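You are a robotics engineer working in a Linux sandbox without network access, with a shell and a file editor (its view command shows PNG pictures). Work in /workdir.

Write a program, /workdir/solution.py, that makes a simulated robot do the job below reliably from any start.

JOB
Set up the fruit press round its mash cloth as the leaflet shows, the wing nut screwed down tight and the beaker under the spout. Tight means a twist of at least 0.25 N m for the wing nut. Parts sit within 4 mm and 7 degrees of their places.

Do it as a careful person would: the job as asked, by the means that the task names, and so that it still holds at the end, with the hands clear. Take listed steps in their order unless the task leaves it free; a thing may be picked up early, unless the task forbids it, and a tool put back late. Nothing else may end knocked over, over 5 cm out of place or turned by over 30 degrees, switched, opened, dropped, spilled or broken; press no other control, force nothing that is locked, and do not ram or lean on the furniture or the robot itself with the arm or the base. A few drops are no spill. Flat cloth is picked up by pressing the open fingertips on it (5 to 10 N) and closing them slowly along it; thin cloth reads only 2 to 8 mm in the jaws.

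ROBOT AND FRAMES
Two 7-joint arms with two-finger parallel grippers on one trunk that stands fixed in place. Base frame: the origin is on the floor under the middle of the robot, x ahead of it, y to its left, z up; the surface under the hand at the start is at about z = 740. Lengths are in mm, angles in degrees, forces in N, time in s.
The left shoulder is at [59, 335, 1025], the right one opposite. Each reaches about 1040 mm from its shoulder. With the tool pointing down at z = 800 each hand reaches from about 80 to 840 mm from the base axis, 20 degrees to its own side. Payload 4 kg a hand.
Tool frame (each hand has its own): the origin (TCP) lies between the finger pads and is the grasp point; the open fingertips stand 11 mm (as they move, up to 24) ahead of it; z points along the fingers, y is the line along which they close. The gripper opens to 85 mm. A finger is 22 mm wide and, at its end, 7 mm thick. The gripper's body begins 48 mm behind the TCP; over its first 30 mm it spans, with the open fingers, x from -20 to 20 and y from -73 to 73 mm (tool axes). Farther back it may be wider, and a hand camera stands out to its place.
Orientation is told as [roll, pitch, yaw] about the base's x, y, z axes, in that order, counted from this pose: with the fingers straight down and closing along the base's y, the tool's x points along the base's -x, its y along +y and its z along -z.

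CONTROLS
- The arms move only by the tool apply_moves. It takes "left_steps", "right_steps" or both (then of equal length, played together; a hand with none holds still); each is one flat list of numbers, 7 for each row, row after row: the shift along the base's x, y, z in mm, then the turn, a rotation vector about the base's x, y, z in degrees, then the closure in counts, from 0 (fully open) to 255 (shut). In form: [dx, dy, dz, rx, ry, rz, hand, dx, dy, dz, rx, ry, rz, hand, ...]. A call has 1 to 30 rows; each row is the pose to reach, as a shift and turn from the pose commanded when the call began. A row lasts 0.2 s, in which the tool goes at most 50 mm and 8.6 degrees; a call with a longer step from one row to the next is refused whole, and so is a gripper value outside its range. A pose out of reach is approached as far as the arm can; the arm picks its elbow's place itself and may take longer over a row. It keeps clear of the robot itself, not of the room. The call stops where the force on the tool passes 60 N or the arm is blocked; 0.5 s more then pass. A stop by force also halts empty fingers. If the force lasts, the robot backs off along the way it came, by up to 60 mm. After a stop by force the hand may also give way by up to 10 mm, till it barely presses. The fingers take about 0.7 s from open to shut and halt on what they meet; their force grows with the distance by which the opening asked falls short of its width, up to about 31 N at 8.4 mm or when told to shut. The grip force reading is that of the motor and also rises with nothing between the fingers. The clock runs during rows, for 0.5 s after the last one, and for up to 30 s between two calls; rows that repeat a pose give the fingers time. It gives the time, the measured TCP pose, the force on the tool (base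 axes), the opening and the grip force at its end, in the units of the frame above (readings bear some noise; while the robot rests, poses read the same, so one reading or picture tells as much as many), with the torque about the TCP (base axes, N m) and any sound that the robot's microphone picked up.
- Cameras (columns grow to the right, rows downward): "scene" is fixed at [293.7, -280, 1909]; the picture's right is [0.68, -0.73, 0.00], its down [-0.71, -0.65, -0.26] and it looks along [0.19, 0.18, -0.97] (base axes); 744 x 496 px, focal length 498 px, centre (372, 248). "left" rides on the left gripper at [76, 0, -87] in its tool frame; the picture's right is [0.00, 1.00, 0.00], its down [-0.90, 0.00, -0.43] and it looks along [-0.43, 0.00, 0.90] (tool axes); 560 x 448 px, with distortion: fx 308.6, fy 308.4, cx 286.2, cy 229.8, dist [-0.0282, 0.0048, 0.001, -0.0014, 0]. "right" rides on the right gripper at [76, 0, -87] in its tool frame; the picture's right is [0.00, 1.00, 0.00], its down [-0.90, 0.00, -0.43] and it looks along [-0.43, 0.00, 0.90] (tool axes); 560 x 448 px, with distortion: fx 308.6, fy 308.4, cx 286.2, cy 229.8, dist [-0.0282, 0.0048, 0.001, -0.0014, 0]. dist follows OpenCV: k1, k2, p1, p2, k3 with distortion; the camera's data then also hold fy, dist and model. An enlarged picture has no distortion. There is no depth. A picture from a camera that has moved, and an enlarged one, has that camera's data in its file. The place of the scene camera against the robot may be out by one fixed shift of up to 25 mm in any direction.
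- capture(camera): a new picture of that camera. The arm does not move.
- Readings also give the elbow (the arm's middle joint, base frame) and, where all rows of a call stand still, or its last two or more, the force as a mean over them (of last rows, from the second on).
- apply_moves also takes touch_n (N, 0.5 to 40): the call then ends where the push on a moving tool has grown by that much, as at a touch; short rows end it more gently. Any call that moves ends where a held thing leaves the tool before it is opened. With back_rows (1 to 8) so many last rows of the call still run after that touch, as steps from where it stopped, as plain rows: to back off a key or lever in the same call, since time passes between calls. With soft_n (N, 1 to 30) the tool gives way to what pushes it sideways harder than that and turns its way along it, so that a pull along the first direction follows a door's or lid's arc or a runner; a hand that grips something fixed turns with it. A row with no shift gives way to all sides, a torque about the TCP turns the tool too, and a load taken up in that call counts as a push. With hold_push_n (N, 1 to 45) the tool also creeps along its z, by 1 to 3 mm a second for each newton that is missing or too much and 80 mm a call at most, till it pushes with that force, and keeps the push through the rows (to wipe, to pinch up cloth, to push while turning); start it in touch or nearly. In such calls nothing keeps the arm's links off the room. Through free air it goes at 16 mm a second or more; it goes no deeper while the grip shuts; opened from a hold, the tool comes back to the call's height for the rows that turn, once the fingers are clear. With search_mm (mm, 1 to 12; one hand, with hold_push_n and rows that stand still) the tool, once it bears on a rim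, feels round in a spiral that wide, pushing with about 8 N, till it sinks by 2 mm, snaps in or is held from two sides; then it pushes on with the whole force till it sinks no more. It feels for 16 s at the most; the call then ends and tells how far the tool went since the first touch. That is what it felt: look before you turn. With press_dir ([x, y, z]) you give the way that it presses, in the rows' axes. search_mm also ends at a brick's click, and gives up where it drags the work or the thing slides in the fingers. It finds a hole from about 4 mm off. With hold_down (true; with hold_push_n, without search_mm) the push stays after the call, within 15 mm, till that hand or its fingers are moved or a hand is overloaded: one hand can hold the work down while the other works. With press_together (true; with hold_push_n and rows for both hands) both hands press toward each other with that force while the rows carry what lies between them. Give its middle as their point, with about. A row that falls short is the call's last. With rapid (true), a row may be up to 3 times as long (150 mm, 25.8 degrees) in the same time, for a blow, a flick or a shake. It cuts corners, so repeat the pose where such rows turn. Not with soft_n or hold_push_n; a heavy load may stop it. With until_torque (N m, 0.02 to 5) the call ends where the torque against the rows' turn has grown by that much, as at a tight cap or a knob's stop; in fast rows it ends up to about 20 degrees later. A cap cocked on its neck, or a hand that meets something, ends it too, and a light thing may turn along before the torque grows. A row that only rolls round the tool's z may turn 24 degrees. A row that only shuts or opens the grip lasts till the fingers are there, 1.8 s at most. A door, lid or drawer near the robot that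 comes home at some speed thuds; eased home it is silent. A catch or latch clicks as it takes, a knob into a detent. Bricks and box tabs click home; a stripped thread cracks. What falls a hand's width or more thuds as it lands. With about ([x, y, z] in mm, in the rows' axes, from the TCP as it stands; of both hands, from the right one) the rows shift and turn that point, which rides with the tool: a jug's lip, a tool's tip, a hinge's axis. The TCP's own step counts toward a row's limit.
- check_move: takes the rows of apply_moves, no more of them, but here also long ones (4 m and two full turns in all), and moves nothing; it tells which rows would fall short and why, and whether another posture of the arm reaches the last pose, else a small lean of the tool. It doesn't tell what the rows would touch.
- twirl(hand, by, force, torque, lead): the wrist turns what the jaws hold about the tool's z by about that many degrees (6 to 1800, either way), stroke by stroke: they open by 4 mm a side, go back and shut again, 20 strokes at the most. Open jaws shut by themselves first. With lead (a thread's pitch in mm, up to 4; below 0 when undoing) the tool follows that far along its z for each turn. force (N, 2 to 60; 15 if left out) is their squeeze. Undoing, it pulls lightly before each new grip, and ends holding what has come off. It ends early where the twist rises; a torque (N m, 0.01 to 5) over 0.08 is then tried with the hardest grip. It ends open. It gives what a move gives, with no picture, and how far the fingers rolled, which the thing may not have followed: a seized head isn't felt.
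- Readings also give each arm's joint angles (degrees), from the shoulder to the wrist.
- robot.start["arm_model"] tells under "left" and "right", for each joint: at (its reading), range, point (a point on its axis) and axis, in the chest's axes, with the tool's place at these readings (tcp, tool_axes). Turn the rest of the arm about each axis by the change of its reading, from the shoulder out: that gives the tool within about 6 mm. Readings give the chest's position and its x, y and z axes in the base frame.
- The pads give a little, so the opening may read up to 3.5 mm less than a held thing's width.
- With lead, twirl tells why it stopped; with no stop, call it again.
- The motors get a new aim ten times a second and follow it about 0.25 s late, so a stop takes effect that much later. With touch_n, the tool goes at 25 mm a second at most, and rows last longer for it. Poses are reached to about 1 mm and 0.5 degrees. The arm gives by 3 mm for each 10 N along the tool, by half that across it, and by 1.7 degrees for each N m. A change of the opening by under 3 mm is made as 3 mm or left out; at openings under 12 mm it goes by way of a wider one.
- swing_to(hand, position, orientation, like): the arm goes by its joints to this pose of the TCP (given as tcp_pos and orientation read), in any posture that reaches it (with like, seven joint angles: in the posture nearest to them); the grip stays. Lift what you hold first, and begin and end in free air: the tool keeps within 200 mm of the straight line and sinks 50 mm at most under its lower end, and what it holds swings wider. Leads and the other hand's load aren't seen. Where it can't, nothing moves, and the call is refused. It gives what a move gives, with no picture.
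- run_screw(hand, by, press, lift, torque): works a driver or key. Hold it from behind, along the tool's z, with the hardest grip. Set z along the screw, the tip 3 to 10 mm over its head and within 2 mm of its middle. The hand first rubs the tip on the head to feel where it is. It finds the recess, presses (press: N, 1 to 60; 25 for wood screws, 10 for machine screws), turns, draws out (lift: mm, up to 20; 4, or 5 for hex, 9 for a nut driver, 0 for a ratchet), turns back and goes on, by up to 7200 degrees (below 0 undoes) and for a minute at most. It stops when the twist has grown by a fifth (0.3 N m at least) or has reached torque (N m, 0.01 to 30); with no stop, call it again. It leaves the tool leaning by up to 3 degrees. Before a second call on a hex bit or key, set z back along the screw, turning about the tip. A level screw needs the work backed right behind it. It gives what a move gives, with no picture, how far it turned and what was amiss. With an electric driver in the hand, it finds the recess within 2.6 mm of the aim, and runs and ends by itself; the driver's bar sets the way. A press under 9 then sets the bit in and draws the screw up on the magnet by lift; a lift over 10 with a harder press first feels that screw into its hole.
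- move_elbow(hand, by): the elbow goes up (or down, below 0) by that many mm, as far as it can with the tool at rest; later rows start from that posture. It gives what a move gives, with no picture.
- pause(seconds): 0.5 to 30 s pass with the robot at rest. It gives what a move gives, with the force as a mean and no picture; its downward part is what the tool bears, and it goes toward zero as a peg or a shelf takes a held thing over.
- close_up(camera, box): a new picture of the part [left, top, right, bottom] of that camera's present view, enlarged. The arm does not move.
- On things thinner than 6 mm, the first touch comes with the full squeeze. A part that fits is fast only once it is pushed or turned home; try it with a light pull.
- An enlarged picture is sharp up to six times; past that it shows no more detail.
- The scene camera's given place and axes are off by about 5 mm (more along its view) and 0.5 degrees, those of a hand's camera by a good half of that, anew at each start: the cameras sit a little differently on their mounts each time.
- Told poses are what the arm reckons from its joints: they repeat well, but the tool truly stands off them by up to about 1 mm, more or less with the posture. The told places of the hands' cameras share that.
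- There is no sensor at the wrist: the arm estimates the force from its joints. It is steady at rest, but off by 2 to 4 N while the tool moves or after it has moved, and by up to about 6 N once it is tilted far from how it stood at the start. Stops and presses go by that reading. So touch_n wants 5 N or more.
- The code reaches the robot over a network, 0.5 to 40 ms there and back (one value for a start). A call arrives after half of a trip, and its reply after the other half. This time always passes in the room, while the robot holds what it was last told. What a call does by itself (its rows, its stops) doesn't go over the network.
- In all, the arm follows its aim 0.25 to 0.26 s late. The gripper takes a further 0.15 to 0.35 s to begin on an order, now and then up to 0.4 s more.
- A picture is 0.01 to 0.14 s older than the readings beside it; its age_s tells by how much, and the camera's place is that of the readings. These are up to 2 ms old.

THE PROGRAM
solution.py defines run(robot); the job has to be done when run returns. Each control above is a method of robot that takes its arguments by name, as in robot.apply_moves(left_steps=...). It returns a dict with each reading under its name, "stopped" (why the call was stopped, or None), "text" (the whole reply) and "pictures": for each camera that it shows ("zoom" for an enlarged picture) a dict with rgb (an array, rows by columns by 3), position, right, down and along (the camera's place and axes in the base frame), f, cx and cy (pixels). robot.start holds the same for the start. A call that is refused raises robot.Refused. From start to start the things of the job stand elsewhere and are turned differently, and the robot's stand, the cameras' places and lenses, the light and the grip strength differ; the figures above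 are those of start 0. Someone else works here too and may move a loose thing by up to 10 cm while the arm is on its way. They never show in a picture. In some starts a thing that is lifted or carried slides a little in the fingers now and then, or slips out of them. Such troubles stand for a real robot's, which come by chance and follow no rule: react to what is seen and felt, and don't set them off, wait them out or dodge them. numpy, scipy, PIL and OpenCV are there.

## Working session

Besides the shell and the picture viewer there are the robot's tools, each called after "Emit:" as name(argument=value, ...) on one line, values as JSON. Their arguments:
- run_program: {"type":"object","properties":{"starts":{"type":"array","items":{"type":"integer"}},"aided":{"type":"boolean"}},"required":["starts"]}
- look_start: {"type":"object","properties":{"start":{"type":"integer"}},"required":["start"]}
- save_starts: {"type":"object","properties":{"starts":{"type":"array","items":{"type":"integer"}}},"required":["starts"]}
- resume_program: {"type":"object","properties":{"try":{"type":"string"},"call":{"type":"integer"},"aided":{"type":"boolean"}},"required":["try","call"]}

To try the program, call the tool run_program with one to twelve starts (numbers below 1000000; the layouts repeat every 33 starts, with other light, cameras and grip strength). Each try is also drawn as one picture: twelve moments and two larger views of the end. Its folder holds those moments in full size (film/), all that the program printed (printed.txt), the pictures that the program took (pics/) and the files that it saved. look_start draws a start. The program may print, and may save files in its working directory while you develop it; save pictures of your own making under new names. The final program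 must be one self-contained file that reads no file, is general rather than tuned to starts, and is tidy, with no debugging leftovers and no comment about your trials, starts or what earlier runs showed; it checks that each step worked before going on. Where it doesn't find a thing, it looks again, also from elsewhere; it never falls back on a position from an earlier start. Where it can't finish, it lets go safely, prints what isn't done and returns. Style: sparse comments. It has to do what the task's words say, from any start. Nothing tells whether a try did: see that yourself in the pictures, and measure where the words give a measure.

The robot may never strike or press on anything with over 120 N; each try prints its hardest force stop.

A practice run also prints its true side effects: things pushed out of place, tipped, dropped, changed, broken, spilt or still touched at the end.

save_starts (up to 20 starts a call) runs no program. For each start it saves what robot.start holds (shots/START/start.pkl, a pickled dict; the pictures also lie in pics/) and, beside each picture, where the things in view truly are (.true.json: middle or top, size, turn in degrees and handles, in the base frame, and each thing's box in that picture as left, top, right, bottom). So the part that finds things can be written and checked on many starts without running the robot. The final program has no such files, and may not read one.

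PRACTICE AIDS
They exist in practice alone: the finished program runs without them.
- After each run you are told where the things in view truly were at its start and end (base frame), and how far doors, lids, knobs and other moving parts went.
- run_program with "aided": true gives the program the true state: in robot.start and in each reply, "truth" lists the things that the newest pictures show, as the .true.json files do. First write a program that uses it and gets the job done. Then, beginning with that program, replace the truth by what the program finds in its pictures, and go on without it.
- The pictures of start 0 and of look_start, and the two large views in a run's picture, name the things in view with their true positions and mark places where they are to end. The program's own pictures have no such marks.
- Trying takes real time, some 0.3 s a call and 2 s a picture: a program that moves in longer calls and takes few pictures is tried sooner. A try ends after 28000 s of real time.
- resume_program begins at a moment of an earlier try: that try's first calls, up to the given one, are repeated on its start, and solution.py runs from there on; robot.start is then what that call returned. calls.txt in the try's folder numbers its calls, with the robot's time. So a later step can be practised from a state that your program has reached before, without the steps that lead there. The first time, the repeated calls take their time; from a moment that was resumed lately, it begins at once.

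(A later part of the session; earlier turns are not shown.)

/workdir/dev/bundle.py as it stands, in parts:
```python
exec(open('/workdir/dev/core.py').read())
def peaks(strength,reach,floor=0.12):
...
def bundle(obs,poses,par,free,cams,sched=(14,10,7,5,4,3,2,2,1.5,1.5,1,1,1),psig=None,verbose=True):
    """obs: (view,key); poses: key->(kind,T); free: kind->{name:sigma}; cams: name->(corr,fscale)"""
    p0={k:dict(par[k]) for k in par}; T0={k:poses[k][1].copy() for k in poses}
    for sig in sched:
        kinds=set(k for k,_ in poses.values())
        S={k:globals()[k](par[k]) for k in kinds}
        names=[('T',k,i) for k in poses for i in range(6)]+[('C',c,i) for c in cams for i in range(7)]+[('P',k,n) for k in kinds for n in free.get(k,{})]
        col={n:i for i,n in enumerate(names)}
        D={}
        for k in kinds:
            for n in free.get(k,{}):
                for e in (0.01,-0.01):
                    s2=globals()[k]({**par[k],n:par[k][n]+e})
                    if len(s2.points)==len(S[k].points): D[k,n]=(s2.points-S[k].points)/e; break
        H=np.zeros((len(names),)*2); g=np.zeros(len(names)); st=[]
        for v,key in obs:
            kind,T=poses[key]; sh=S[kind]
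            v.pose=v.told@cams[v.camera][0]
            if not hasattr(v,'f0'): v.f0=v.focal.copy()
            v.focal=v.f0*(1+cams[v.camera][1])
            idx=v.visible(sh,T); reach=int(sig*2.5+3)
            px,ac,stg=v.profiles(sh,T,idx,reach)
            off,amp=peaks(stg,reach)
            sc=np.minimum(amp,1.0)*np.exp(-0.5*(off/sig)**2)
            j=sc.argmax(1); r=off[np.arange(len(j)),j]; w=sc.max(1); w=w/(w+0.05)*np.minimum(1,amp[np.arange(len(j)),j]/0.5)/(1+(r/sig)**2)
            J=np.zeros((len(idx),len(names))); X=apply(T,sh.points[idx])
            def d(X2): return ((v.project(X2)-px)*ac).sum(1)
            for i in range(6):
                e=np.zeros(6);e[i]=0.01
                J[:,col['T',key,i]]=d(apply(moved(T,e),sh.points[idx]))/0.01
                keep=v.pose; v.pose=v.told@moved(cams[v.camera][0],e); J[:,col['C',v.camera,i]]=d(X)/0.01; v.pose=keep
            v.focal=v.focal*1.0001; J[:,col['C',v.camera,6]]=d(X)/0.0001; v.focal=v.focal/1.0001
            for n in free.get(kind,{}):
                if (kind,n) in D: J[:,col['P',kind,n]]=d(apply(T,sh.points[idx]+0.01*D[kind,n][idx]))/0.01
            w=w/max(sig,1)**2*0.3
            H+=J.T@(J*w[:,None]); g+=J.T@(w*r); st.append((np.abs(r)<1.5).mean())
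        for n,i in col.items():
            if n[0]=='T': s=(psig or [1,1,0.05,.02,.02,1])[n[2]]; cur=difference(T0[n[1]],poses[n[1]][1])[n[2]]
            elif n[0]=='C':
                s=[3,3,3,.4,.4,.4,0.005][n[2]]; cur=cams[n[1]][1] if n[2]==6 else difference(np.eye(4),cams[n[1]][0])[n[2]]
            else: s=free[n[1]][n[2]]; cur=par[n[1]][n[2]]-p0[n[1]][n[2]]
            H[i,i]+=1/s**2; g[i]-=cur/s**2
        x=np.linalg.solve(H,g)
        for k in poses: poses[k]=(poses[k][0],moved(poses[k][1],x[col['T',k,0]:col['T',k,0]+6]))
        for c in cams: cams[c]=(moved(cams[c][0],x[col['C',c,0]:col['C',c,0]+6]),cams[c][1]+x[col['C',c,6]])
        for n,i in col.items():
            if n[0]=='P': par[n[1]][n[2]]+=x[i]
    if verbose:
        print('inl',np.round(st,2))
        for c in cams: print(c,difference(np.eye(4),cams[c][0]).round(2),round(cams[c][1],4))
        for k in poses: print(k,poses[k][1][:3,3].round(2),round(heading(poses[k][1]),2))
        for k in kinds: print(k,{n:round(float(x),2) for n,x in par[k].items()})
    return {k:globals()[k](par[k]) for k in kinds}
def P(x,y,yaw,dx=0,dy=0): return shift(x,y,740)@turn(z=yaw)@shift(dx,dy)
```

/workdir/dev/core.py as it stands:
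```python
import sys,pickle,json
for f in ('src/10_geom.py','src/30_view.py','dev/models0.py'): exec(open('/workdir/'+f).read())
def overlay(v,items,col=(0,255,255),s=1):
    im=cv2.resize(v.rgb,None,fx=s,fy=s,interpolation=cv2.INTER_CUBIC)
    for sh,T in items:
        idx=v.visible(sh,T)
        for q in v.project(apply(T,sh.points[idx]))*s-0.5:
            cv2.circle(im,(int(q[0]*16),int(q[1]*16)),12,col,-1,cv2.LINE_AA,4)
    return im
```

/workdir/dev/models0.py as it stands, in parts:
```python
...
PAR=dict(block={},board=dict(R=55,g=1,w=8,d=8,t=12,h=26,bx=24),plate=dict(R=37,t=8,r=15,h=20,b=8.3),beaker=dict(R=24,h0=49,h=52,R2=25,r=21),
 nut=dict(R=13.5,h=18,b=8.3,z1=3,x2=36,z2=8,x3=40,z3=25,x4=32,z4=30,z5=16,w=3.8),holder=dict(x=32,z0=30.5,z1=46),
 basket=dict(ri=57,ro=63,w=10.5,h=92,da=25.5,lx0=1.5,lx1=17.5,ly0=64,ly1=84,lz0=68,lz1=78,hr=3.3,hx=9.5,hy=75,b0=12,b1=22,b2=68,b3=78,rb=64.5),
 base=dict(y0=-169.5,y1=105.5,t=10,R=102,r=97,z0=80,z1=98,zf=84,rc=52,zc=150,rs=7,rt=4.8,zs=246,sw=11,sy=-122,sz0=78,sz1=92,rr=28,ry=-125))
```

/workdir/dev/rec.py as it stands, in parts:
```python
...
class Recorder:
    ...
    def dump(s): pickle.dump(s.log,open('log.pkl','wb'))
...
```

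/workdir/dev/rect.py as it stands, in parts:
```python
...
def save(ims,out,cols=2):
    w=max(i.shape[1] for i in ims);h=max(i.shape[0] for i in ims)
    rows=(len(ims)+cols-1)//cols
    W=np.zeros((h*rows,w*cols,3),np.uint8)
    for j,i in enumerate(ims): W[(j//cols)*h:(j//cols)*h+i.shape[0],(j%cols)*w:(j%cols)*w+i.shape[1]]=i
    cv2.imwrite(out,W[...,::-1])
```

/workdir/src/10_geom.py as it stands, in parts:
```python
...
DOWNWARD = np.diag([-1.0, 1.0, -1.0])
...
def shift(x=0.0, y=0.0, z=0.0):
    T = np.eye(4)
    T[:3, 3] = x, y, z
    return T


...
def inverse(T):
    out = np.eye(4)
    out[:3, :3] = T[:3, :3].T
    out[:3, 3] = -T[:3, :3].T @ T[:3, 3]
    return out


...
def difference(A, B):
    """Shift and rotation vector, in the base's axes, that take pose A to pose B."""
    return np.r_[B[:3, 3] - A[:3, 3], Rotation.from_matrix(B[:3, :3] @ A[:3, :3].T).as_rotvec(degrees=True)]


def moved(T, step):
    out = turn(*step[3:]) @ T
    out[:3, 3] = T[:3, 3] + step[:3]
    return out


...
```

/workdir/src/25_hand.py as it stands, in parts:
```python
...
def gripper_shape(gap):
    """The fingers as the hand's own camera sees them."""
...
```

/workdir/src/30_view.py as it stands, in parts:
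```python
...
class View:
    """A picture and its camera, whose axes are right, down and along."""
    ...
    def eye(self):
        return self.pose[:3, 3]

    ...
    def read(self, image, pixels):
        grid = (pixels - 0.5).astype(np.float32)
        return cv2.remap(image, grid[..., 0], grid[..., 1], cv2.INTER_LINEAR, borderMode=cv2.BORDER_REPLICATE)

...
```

```bash
cd /workdir; python3 - <<'E'
import re
s=open('dev/bundle.py').read()
s=s.replace("+[('P',k,n) for k in kinds","+[('V',id(v),i) for v in dict.fromkeys(v for v,_ in obs) for i in range(6)]+[('P',k,n) for k in kinds")
s=s.replace("            v.pose=v.told@cams[v.camera][0]\n","            if not hasattr(v,'nu'): v.nu=np.zeros(6)\n            v.pose=v.told@moved(cams[v.camera][0],v.nu)\n")
s=s.replace("v.pose=v.told@moved(cams[v.camera][0],e); J[:,col['C',v.camera,i]]=d(X)/0.01","v.pose=v.told@moved(cams[v.camera][0],e+v.nu); J[:,col['V',id(v),i]]=J[:,col['C',v.camera,i]]=d(X)/0.01")
s=s.replace("            elif n[0]=='C':","            elif n[0]=='V': s=[.3,.3,.3,.05,.05,.05][n[2]]; cur=VV[n[1]].nu[n[2]]\n            elif n[0]=='C':")
s=s.replace("    for sig in sched:","    VV={id(v):v for v,_ in obs}\n    for sig in sched:")
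s=s.replace("        for k in poses: poses[k]=","        for i,v in VV.items(): v.nu=v.nu+x[col['V',i,0]:col['V',i,0]+6]\n        for k in poses: poses[k]=")
s=s.replace("        print('inl',np.round(st,2))","        print('inl',np.round(st,2)); print('nu rms',np.sqrt(np.mean([v.nu**2 for v in VV.values()],0)).round(3))")
s+='''
def load_views(run):
    L=pickle.load(open(run+'/log.pkl','rb')); V=[]; st=L[0][2]
    for n,kw,r,t in L[1:]:
        if isinstance(r,tuple): continue
        if 'clock' in r: st=r
        if n in('capture','close_up'):
            c=kw['camera']; v=View(list(r['pictures'].values())[0],c); v.kind=n
            if c!='scene':
                T=shift(*st[c+'_tcp_pos']); T[:3,:3]=Rotation.from_euler('xyz',st[c+'_orientation'],degrees=True).as_matrix()@DOWNWARD
                v.tool=T; v.gap=st[c+'_finger_gap']; v.screens=[(gripper_shape(round(v.gap)),T,3.)]
            V.append(v)
    return V
'''
open('dev/bundle.py','w').write(s)
s=open('dev/core.py').read().replace("'src/30_view.py'","'src/25_hand.py','src/30_view.py'"); open('dev/core.py','w').write(s)
E
python3 - <<'E'
import sys; sys.path.insert(0,'/workdir/dev')
from rect import save
exec(open('/workdir/dev/bundle.py').read())
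V=load_views('/workdir/runs/008_start2')
print([(i,v.camera[0],v.kind[:2]) for i,v in enumerate(V)])
print(difference(V[0].tool,V[0].told).round(2), (inverse(V[0].tool)@V[0].told).round(3))
PAR['base'].update({'y0': -167.5, 'y1': 107.5, 't': 12, 'R': 99, 'r': 94, 'z0': 74, 'z1': 93, 'zf': 81, 'rc': 53.3, 'zc': 140.0, 'rs': 6.5, 'rt': 5.14, 'zs': 246, 'sw': 9.18, 'sy': -115.7, 'sz0': 74.72, 'sz1': 87.57, 'rr': 28.64, 'ry': -126.95})
poses=dict(base=('base',P(516,35,91,0,30)),basket=('basket',P(599,227,94,-32.5)),board=('board',P(408,237,-5,-28)))
obs=[(v,'base') for v in V[:14]]+[(v,'basket') for v in V[14:19]]+[(v,'board') for v in V[19:23]]
cams={'right':(np.eye(4),0.),'left':(np.eye(4),0.)}
bundle([o for o in obs if o[0].kind=='capture'],poses,PAR,{},cams,sched=(6,5,4,4,3,3,2,2),verbose=False)
free={k:{n:1.5 for n in PAR[k]} for k in PAR}
S=bundle(obs,poses,PAR,free,cams,sched=(3,2,2,1.5,1.5,1,1,1))
pickle.dump((PAR,poses,cams,[v.pose for v in V],[v.focal for v in V]),open('/workdir/dev/b2.pkl','wb'))
save([overlay(obs[i][0],[(S[poses[obs[i][1]][0]],poses[obs[i][1]][1])],s=1.2) for i in (1,9,11,12,15,17)],'/tmp/m.png',3)
E
```

```text
[(0, 'r', 'ca'), (1, 'r', 'cl'), (2, 'r', 'cl'), (3, 'r', 'ca'), (4, 'r', 'ca'), (5, 'r', 'ca'), (6, 'r', 'ca'), (7, 'r', 'ca'), (8, 'r', 'cl'), (9, 'r', 'cl'), (10, 'r', 'ca'), (11, 'r', 'cl'), (12, 'r', 'cl'), (13, 'r', 'ca'), (14, 'l', 'ca'), (15, 'l', 'ca'), (16, 'l', 'ca'), (17, 'l', 'ca'), (18, 'l', 'ca'), (19, 'l', 'ca'), (20, 'l', 'ca'), (21, 'l', 'ca'), (22, 'l', 'ca'), (23, 'l', 'ca'), (24, 'l', 'ca'), (25, 'l', 'ca'), (26, 'l', 'ca'), (27, 'l', 'ca'), (28, 'l', 'ca')]
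[-67.2   25.3   91.     8.09 -24.6  -89.21] [[-2.0000e-03 -9.0300e-01 -4.3000e-01  7.5701e+01]
 [ 1.0000e+00 -2.0000e-03 -2.0000e-03  4.8400e-01]
 [ 1.0000e-03 -4.3000e-01  9.0300e-01 -8.7784e+01]
 [ 0.0000e+00  0.0000e+00  0.0000e+00  1.0000e+00]]
inl [0.79 0.43 0.67 0.71 0.8  0.8  0.73 0.7  0.43 0.48 0.62 0.35 0.45 0.46
 0.88 0.87 0.83 0.8  0.78 0.78 0.9  0.88 0.91]
nu rms [0.133 0.176 0.122 0.026 0.013 0.012]
right [-1.23 -2.27 -0.85  0.14  0.17  0.22] -0.0015
left [-1.8  -0.7   2.86  0.1  -0.02  0.05] 0.003
base [487.59  34.26 740.  ] 91.11
basket [600.75 194.63 740.  ] 94.38
board [380.75 239.61 740.01] -4.72
basket {'ri': 56.01, 'ro': 63.08, 'w': 10.39, 'h': 90.9, 'da': 25.2, 'lx0': 1.74, 'lx1': 18.71, 'ly0': 63.41, 'ly1': 83.15, 'lz0': 69.6, 'lz1': 75.69, 'hr': 3.3, 'hx': 9.85, 'hy': 75.74, 'b0': 11.4, 'b1': 25.67, 'b2': 67.99, 'b3': 81.98, 'rb': 63.35}
board {'R': 54.87, 'g': 0.09, 'w': 7.96, 'd': 7.58, 't': 10.58, 'h': 24.95, 'bx': 23.94}
base {'y0': -166.85, 'y1': 107.97, 't': 13.21, 'R': 97.79, 'r': 94.05, 'z0': 74.7, 'z1': 93.47, 'zf': 81.0, 'rc': 53.22, 'zc': 140.0, 'rs': 6.78, 'rt': 5.07, 'zs': 246.64, 'sw': 9.38, 'sy': -113.97, 'sz0': 75.62, 'sz1': 86.94, 'rr': 28.75, 'ry': -126.8}
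```

View /tmp/m.png

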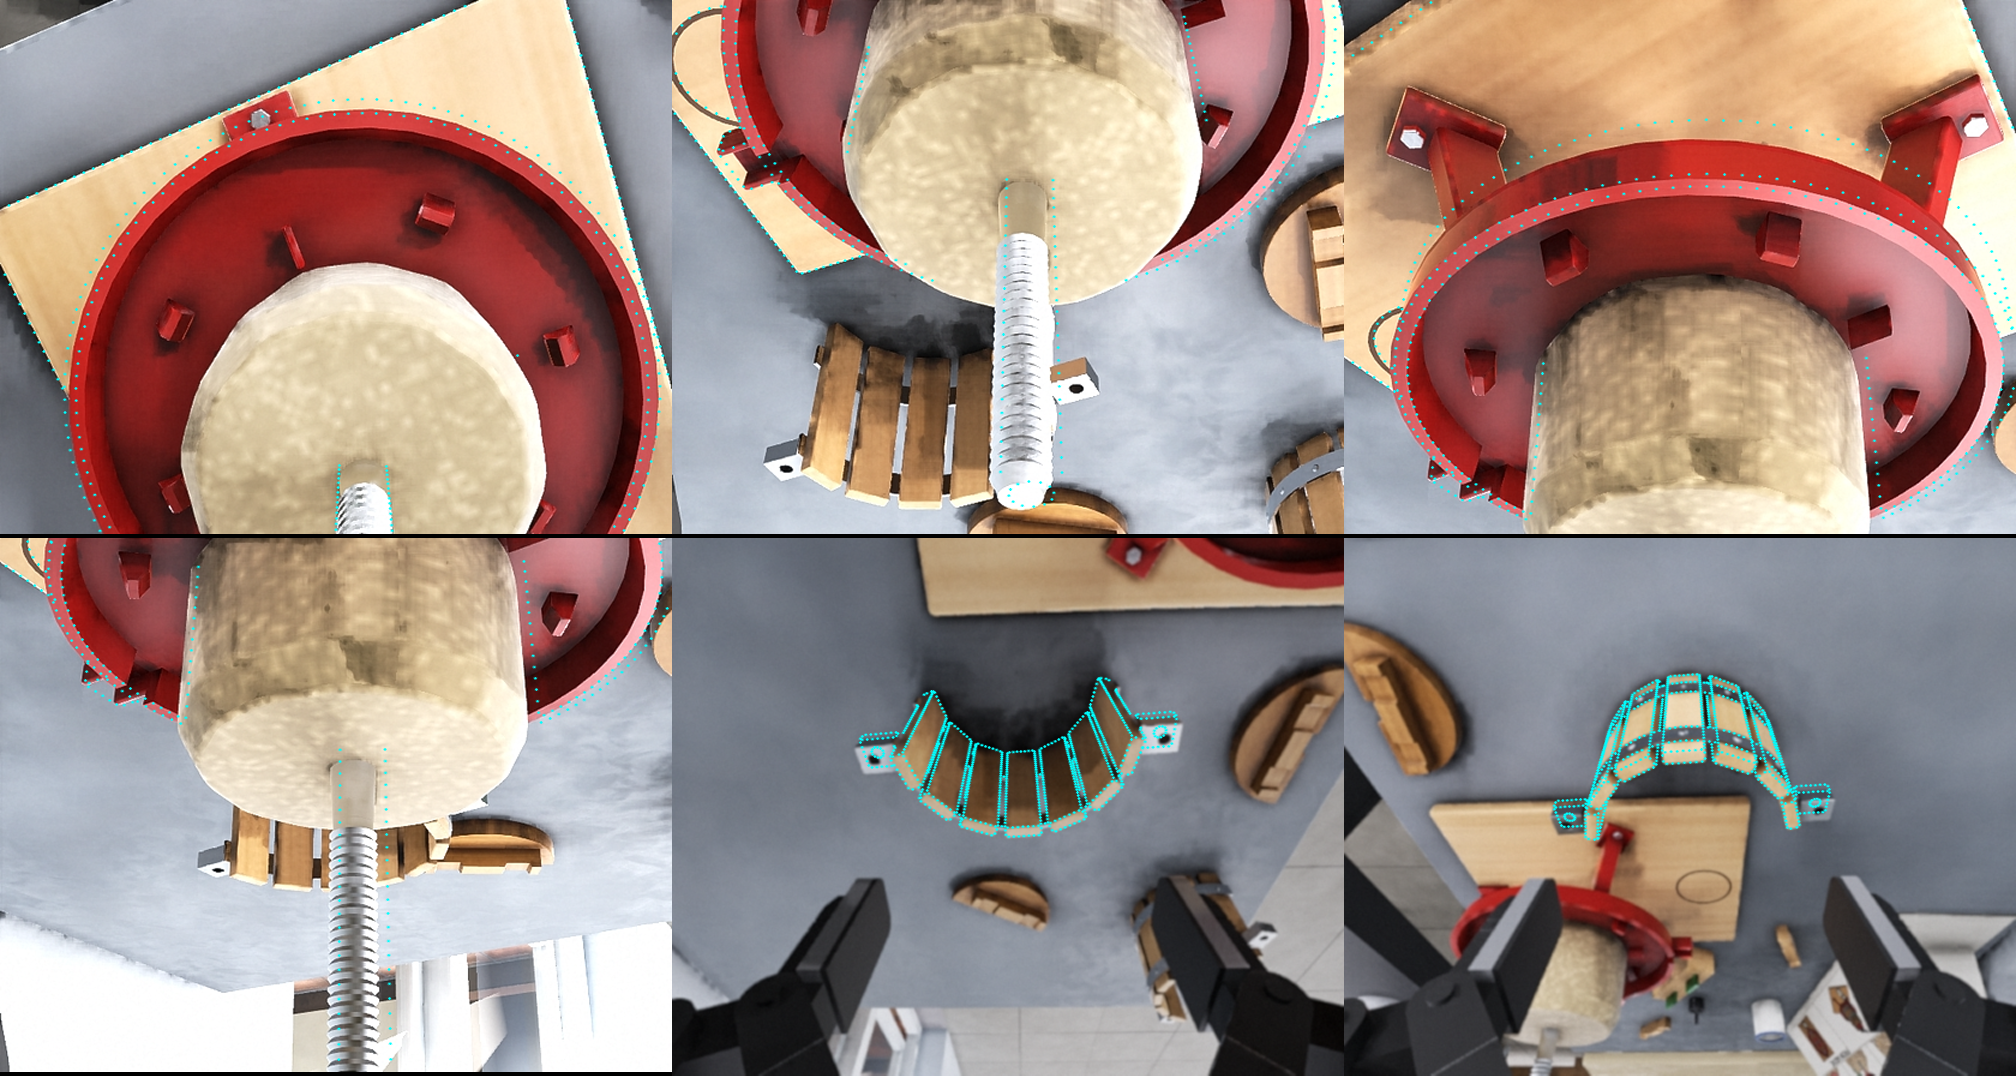

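```bash
cd /workdir; python3 - <<'E'
import sys; sys.path.insert(0,'/workdir/dev')
from rect import save
exec(open('/workdir/dev/bundle.py').read())
V=load_views('/workdir/runs/008_start2')
N=inverse(V[0].tool)@V[0].told
for v in V[::2]: print(v.camera,v.kind,difference(N,inverse(v.tool)@v.told).round(2))
PAR['base'].update({'y0': -170, 'y1': 105, 't': 12, 'R': 98, 'r': 94, 'z0': 75, 'z1': 93, 'zf': 81, 'rc': 53.3, 'zc': 140.0, 'rs': 6.2, 'rt': 5.14, 'zs': 246, 'sw': 9.18, 'sy': -117, 'sz0': 75, 'sz1': 87, 'rr': 28.64, 'ry': -130})
PAR['basket'].update({'ri': 56.5, 'ro': 63, 'w': 10.4, 'h': 92, 'da': 25.2, 'lx0': 1.5, 'lx1': 18, 'ly0': 64, 'ly1': 84, 'lz0': 72, 'lz1': 82, 'hr': 3.3, 'hx': 9.85, 'hy': 75., 'b0': 12, 'b1': 24, 'b2': 70, 'b3': 82, 'rb': 64})
PAR['board'].update(g=0.5,h=26,t=12)
poses=dict(base=('base',P(516,35,91,0,32.5)),basket=('basket',P(599,227,94,-32.5)),board=('board',P(408,237,-5,-28)))
obs=[(v,'base') for v in V[:14]]+[(v,'basket') for v in V[14:19]]+[(v,'board') for v in V[19:23]]
cams={'right':(np.eye(4),0.),'left':(np.eye(4),0.)}
bundle([o for o in obs if o[0].kind=='capture'],poses,PAR,{},cams,sched=(6,5,4,4,3,3,2,2),verbose=False)
free={k:{n:1. for n in PAR[k]} for k in PAR}
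for k,n in (('base','zs'),('basket','h'),('board','h')): free[k][n]=0.1
S=bundle(obs,poses,PAR,free,cams,sched=(4,3,3,2,2,1.5,1.5,1,1,1))
pickle.dump((PAR,poses,cams,[v.pose for v in V],[v.focal for v in V]),open('/workdir/dev/b2.pkl','wb'))
save([overlay(obs[i][0],[(S[poses[obs[i][1]][0]],poses[obs[i][1]][1])],s=1.2) for i in (1,11,12)]+[overlay(obs[i][0],[(S[poses[obs[i][1]][0]],poses[obs[i][1]][1])],s=2.4)[200:740,340:1010] for i in (15,17,21)],'/tmp/m.png',3)
E
```

```text
right capture [0. 0. 0. 0. 0. 0.]
right close_up [ 0.09 -0.03  0.    0.   -0.   -0.  ]
right capture [ 1.19  0.05 -0.05 -0.09 -0.09 -0.04]
right capture [ 0.72 -0.95  0.23 -0.08  0.02 -0.07]
right close_up [ 0.08 -0.94  0.59 -0.05 -0.02 -0.12]
right capture [-0.45 -1.28  0.93 -0.01  0.02 -0.09]
right close_up [-0.59 -1.45  0.92 -0.02  0.04 -0.11]
left capture [ 0.31 -0.28  1.89  0.03 -0.02 -0.06]
left capture [ 0.97 -1.04  2.36 -0.16 -0.07 -0.05]
left capture [ 1.46 -0.16  1.9   0.04 -0.12 -0.1 ]
left capture [ 0.49 -0.9   2.09 -0.   -0.02 -0.05]
left capture [ 1.31 -0.02  2.15 -0.03 -0.13 -0.05]
left capture [ 1.31 -0.06  2.15 -0.01 -0.12 -0.05]
left capture [ 1.31 -0.06  2.15 -0.01 -0.12 -0.05]
left capture [ 1.31 -0.06  2.15 -0.01 -0.12 -0.05]
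inl [0.97 0.92 0.78 0.93 0.98 0.97 0.97 0.9  0.65 0.65 0.74 0.5  0.3  0.98
 0.88 0.93 0.86 0.83 0.81 0.78 0.91 0.87 0.91]
nu rms [0.145 0.15  0.094 0.023 0.022 0.011]
right [ 0.03 -2.68  0.72  0.13  0.04  0.15] -0.0024
left [-1.73  0.22  1.76  0.19 -0.03  0.03] 0.0021
base [489.18  34.34 740.  ] 91.11
basket [600.74 194.6  740.01] 94.38
board [380.74 239.6  740.  ] -4.71
basket {'ri': 56.19, 'ro': 63.23, 'w': 10.43, 'h': 91.94, 'da': 25.21, 'lx0': 2.29, 'lx1': 18.54, 'ly0': 63.01, 'ly1': 83.97, 'lz0': 73.14, 'lz1': 83.76, 'hr': 2.75, 'hx': 10.28, 'hy': 76.03, 'b0': 11.96, 'b1': 26.07, 'b2': 69.15, 'b3': 83.07, 'rb': 63.6}
board {'R': 54.96, 'g': 0.09, 'w': 7.99, 'd': 7.59, 't': 11.52, 'h': 25.99, 'bx': 23.95}
base {'y0': -165.27, 'y1': 109.6, 't': 11.92, 'R': 96.54, 'r': 96.42, 'z0': 74.77, 'z1': 93.05, 'zf': 81.0, 'rc': 53.16, 'zc': 140.0, 'rs': 6.87, 'rt': 5.27, 'zs': 246.01, 'sw': 9.14, 'sy': -113.17, 'sz0': 74.91, 'sz1': 86.68, 'rr': 27.82, 'ry': -129.26}
```

View /tmp/m.png

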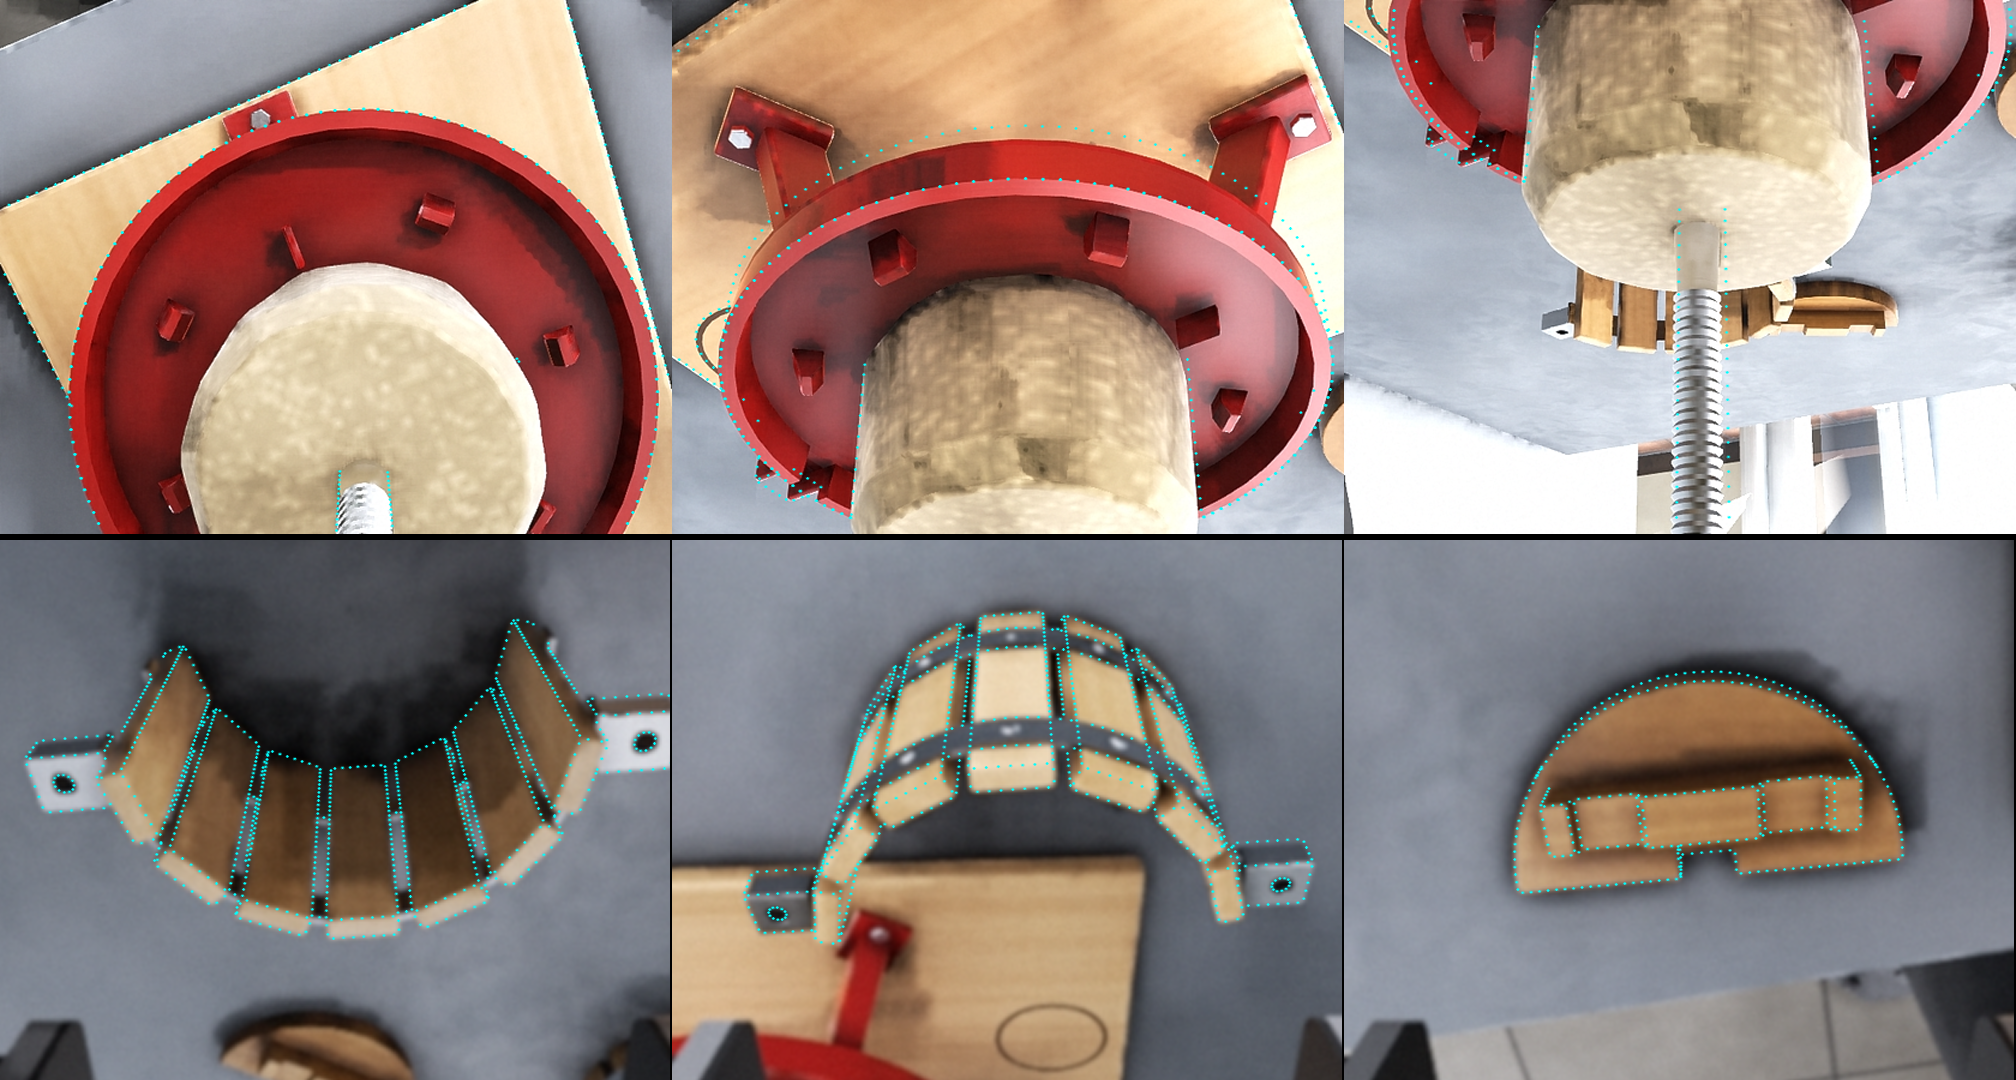

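```bash
cd /workdir; ls; ls src dev runs; cat src/10_geom.py
```

```text
dev
pics
runs
shots
solution.py
src
start0
dev:
b2.pkl
bundle.py
core.py
e1.py
lib0.py
mk.sh
models0.py
mont.py
rec.py
rect.py

runs:
002_start0
003_start0
004_start0
005_start0
006_start0
007_start0
008_start2

src:
10_geom.py
25_hand.py
30_view.py
50_rig.py
"""Sets up the fruit press: basket, staples, boards, blocks, plate, wing nut and beaker."""
import functools
import itertools

import cv2
import numpy as np
from scipy.spatial import ConvexHull
from scipy.spatial.transform import Rotation

UP = np.array([0.0, 0.0, 1.0])
DOWNWARD = np.diag([-1.0, 1.0, -1.0])


# ---------------------------------------------------------------- poses (4 x 4, mm and degrees)

def unit(v):
    v = np.asarray(v, float)
    return v / np.maximum(np.linalg.norm(v, axis=-1, keepdims=True), 1e-12)


def shift(x=0.0, y=0.0, z=0.0):
    T = np.eye(4)
    T[:3, 3] = x, y, z
    return T


def turn(x=0.0, y=0.0, z=0.0):
    T = np.eye(4)
    T[:3, :3] = Rotation.from_rotvec([x, y, z], degrees=True).as_matrix()
    return T


def inverse(T):
    out = np.eye(4)
    out[:3, :3] = T[:3, :3].T
    out[:3, 3] = -T[:3, :3].T @ T[:3, 3]
    return out


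def apply(T, points):
    return np.asarray(points, float) @ T[:3, :3].T + T[:3, 3]


def difference(A, B):
    """Shift and rotation vector, in the base's axes, that take pose A to pose B."""
    return np.r_[B[:3, 3] - A[:3, 3], Rotation.from_matrix(B[:3, :3] @ A[:3, :3].T).as_rotvec(degrees=True)]


def moved(T, step):
    out = turn(*step[3:]) @ T
    out[:3, 3] = T[:3, 3] + step[:3]
    return out


def raised(T, dz):
    return shift(z=dz) @ T


def heading(T):
    return np.degrees(np.arctan2(T[1, 0], T[0, 0]))


def tilt(T):
    return np.degrees(np.arccos(np.clip(T[2, 2], -1, 1)))


def wrap(angle, period=360.0):
    return (angle + period / 2) % period - period / 2


def arc(radius, start=0.0, end=360.0, count=36, centre=(0.0, 0.0)):
    a = np.radians(np.linspace(start, end, count, endpoint=end - start != 360))
    return np.c_[radius * np.cos(a), radius * np.sin(a)] + centre


def rectangle(x0, x1, y0, y1):
    return np.array([[x0, y0], [x1, y0], [x1, y1], [x0, y1]], float)


# ---------------------------------------------------------------- shapes

class Shape:
    """A rigid thing: samples of its edges, for fitting, and convex solids, for hiding and outlines."""

    def __init__(self, spacing=2.0):
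        self.spacing = spacing
        self.rows, self.solids, self.paints = [], [], []

    def edge(self, a, b, n1, n2, soft=False):
        a, b = np.asarray(a, float), np.asarray(b, float)
        count = max(1, int(round(np.linalg.norm(b - a) / self.spacing)))
        for s in (np.arange(count) + 0.5) / count:
            self.rows.append(np.r_[a + s * (b - a), unit(b - a), n1, n2, soft])

    def prism(self, outline, z0, z1, T=np.eye(4), paint=None, edges="tbs"):
        """Outline (anticlockwise; clockwise for a hole) drawn out along z, with top, bottom and side edges."""
        outline = np.asarray(outline, float)
        low, high = (apply(T, np.c_[outline, np.full(len(outline), z)]) for z in (z0, z1))
        axis = T[:3, 2]
        normals = unit(np.cross(np.roll(low, -1, 0) - low, axis))
        for i in range(len(outline)):
            j = (i + 1) % len(outline)
            if "t" in edges:
                self.edge(high[i], high[j], normals[i], axis)
            if "b" in edges:
                self.edge(low[i], low[j], normals[i], -axis)
            if "s" in edges:
                self.edge(low[j], high[j], normals[i], normals[j], normals[i] @ normals[j] > 0.9)
        if paint:
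            self.solid(np.r_[low, high], paint)

    def solid(self, corners, paint):
        self.solids.append(np.asarray(corners, float))
        self.paints.append(paint)

    def finish(self):
        rows = np.array(self.rows).reshape(-1, 13)
        self.points, self.tangents, self.n1, self.n2 = (rows[:, i:i + 3] for i in (0, 3, 6, 9))
        self.soft = rows[:, 12] > 0
        planes = [np.unique(ConvexHull(s).equations.round(5), axis=0) for s in self.solids]
        self.planes = np.concatenate(planes)
        self.firsts = np.cumsum([0] + [len(p) for p in planes[:-1]])
        self.corners = np.concatenate(self.solids)
        self.middle = (self.corners.min(0) + self.corners.max(0)) / 2
        self.radius = np.linalg.norm(self.corners - self.middle, axis=1).max()
        return self

    def hides(self, points, eye, margin=0.0):
        """Whether the solids, grown by margin, lie between these points and the eye (own frame)."""
        depth = points @ self.planes[:, :3].T + self.planes[:, 3] - margin
        rate = (eye - points) @ self.planes[:, :3].T
        t = -depth / np.where(np.abs(rate) < 1e-9, 1e-9, rate)
        enter = np.maximum.reduceat(np.where(rate <= -1e-9, t, 0.0), self.firsts, axis=1)
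        leave = np.minimum.reduceat(np.where(rate > -1e-9, t, 1.0), self.firsts, axis=1)
        return (np.maximum(enter, 0) < np.minimum(leave, 1)).any(1)

    def distance(self, points):
        """A lower bound of the distance from the points (own frame) to the solids."""
        depth = points @ self.planes[:, :3].T + self.planes[:, 3]
        return np.maximum.reduceat(depth, self.firsts, axis=1).min(1)

    def facing(self, eye):
        """Indices of the edge samples that an eye (own frame) can see."""
        sight = unit(eye - self.points)
        a, b = (sight * self.n1).sum(1), (sight * self.n2).sum(1)
        show = np.where(self.soft, a * b < 0, np.maximum(a, b) > 0.05)
        show &= np.abs((sight * self.tangents).sum(1)) < 0.97
        index = np.flatnonzero(show)
        lifted = self.points[index] + 0.3 * unit(self.n1[index] + self.n2[index])
        return index[~self.hides(lifted, eye, -0.05)]
```

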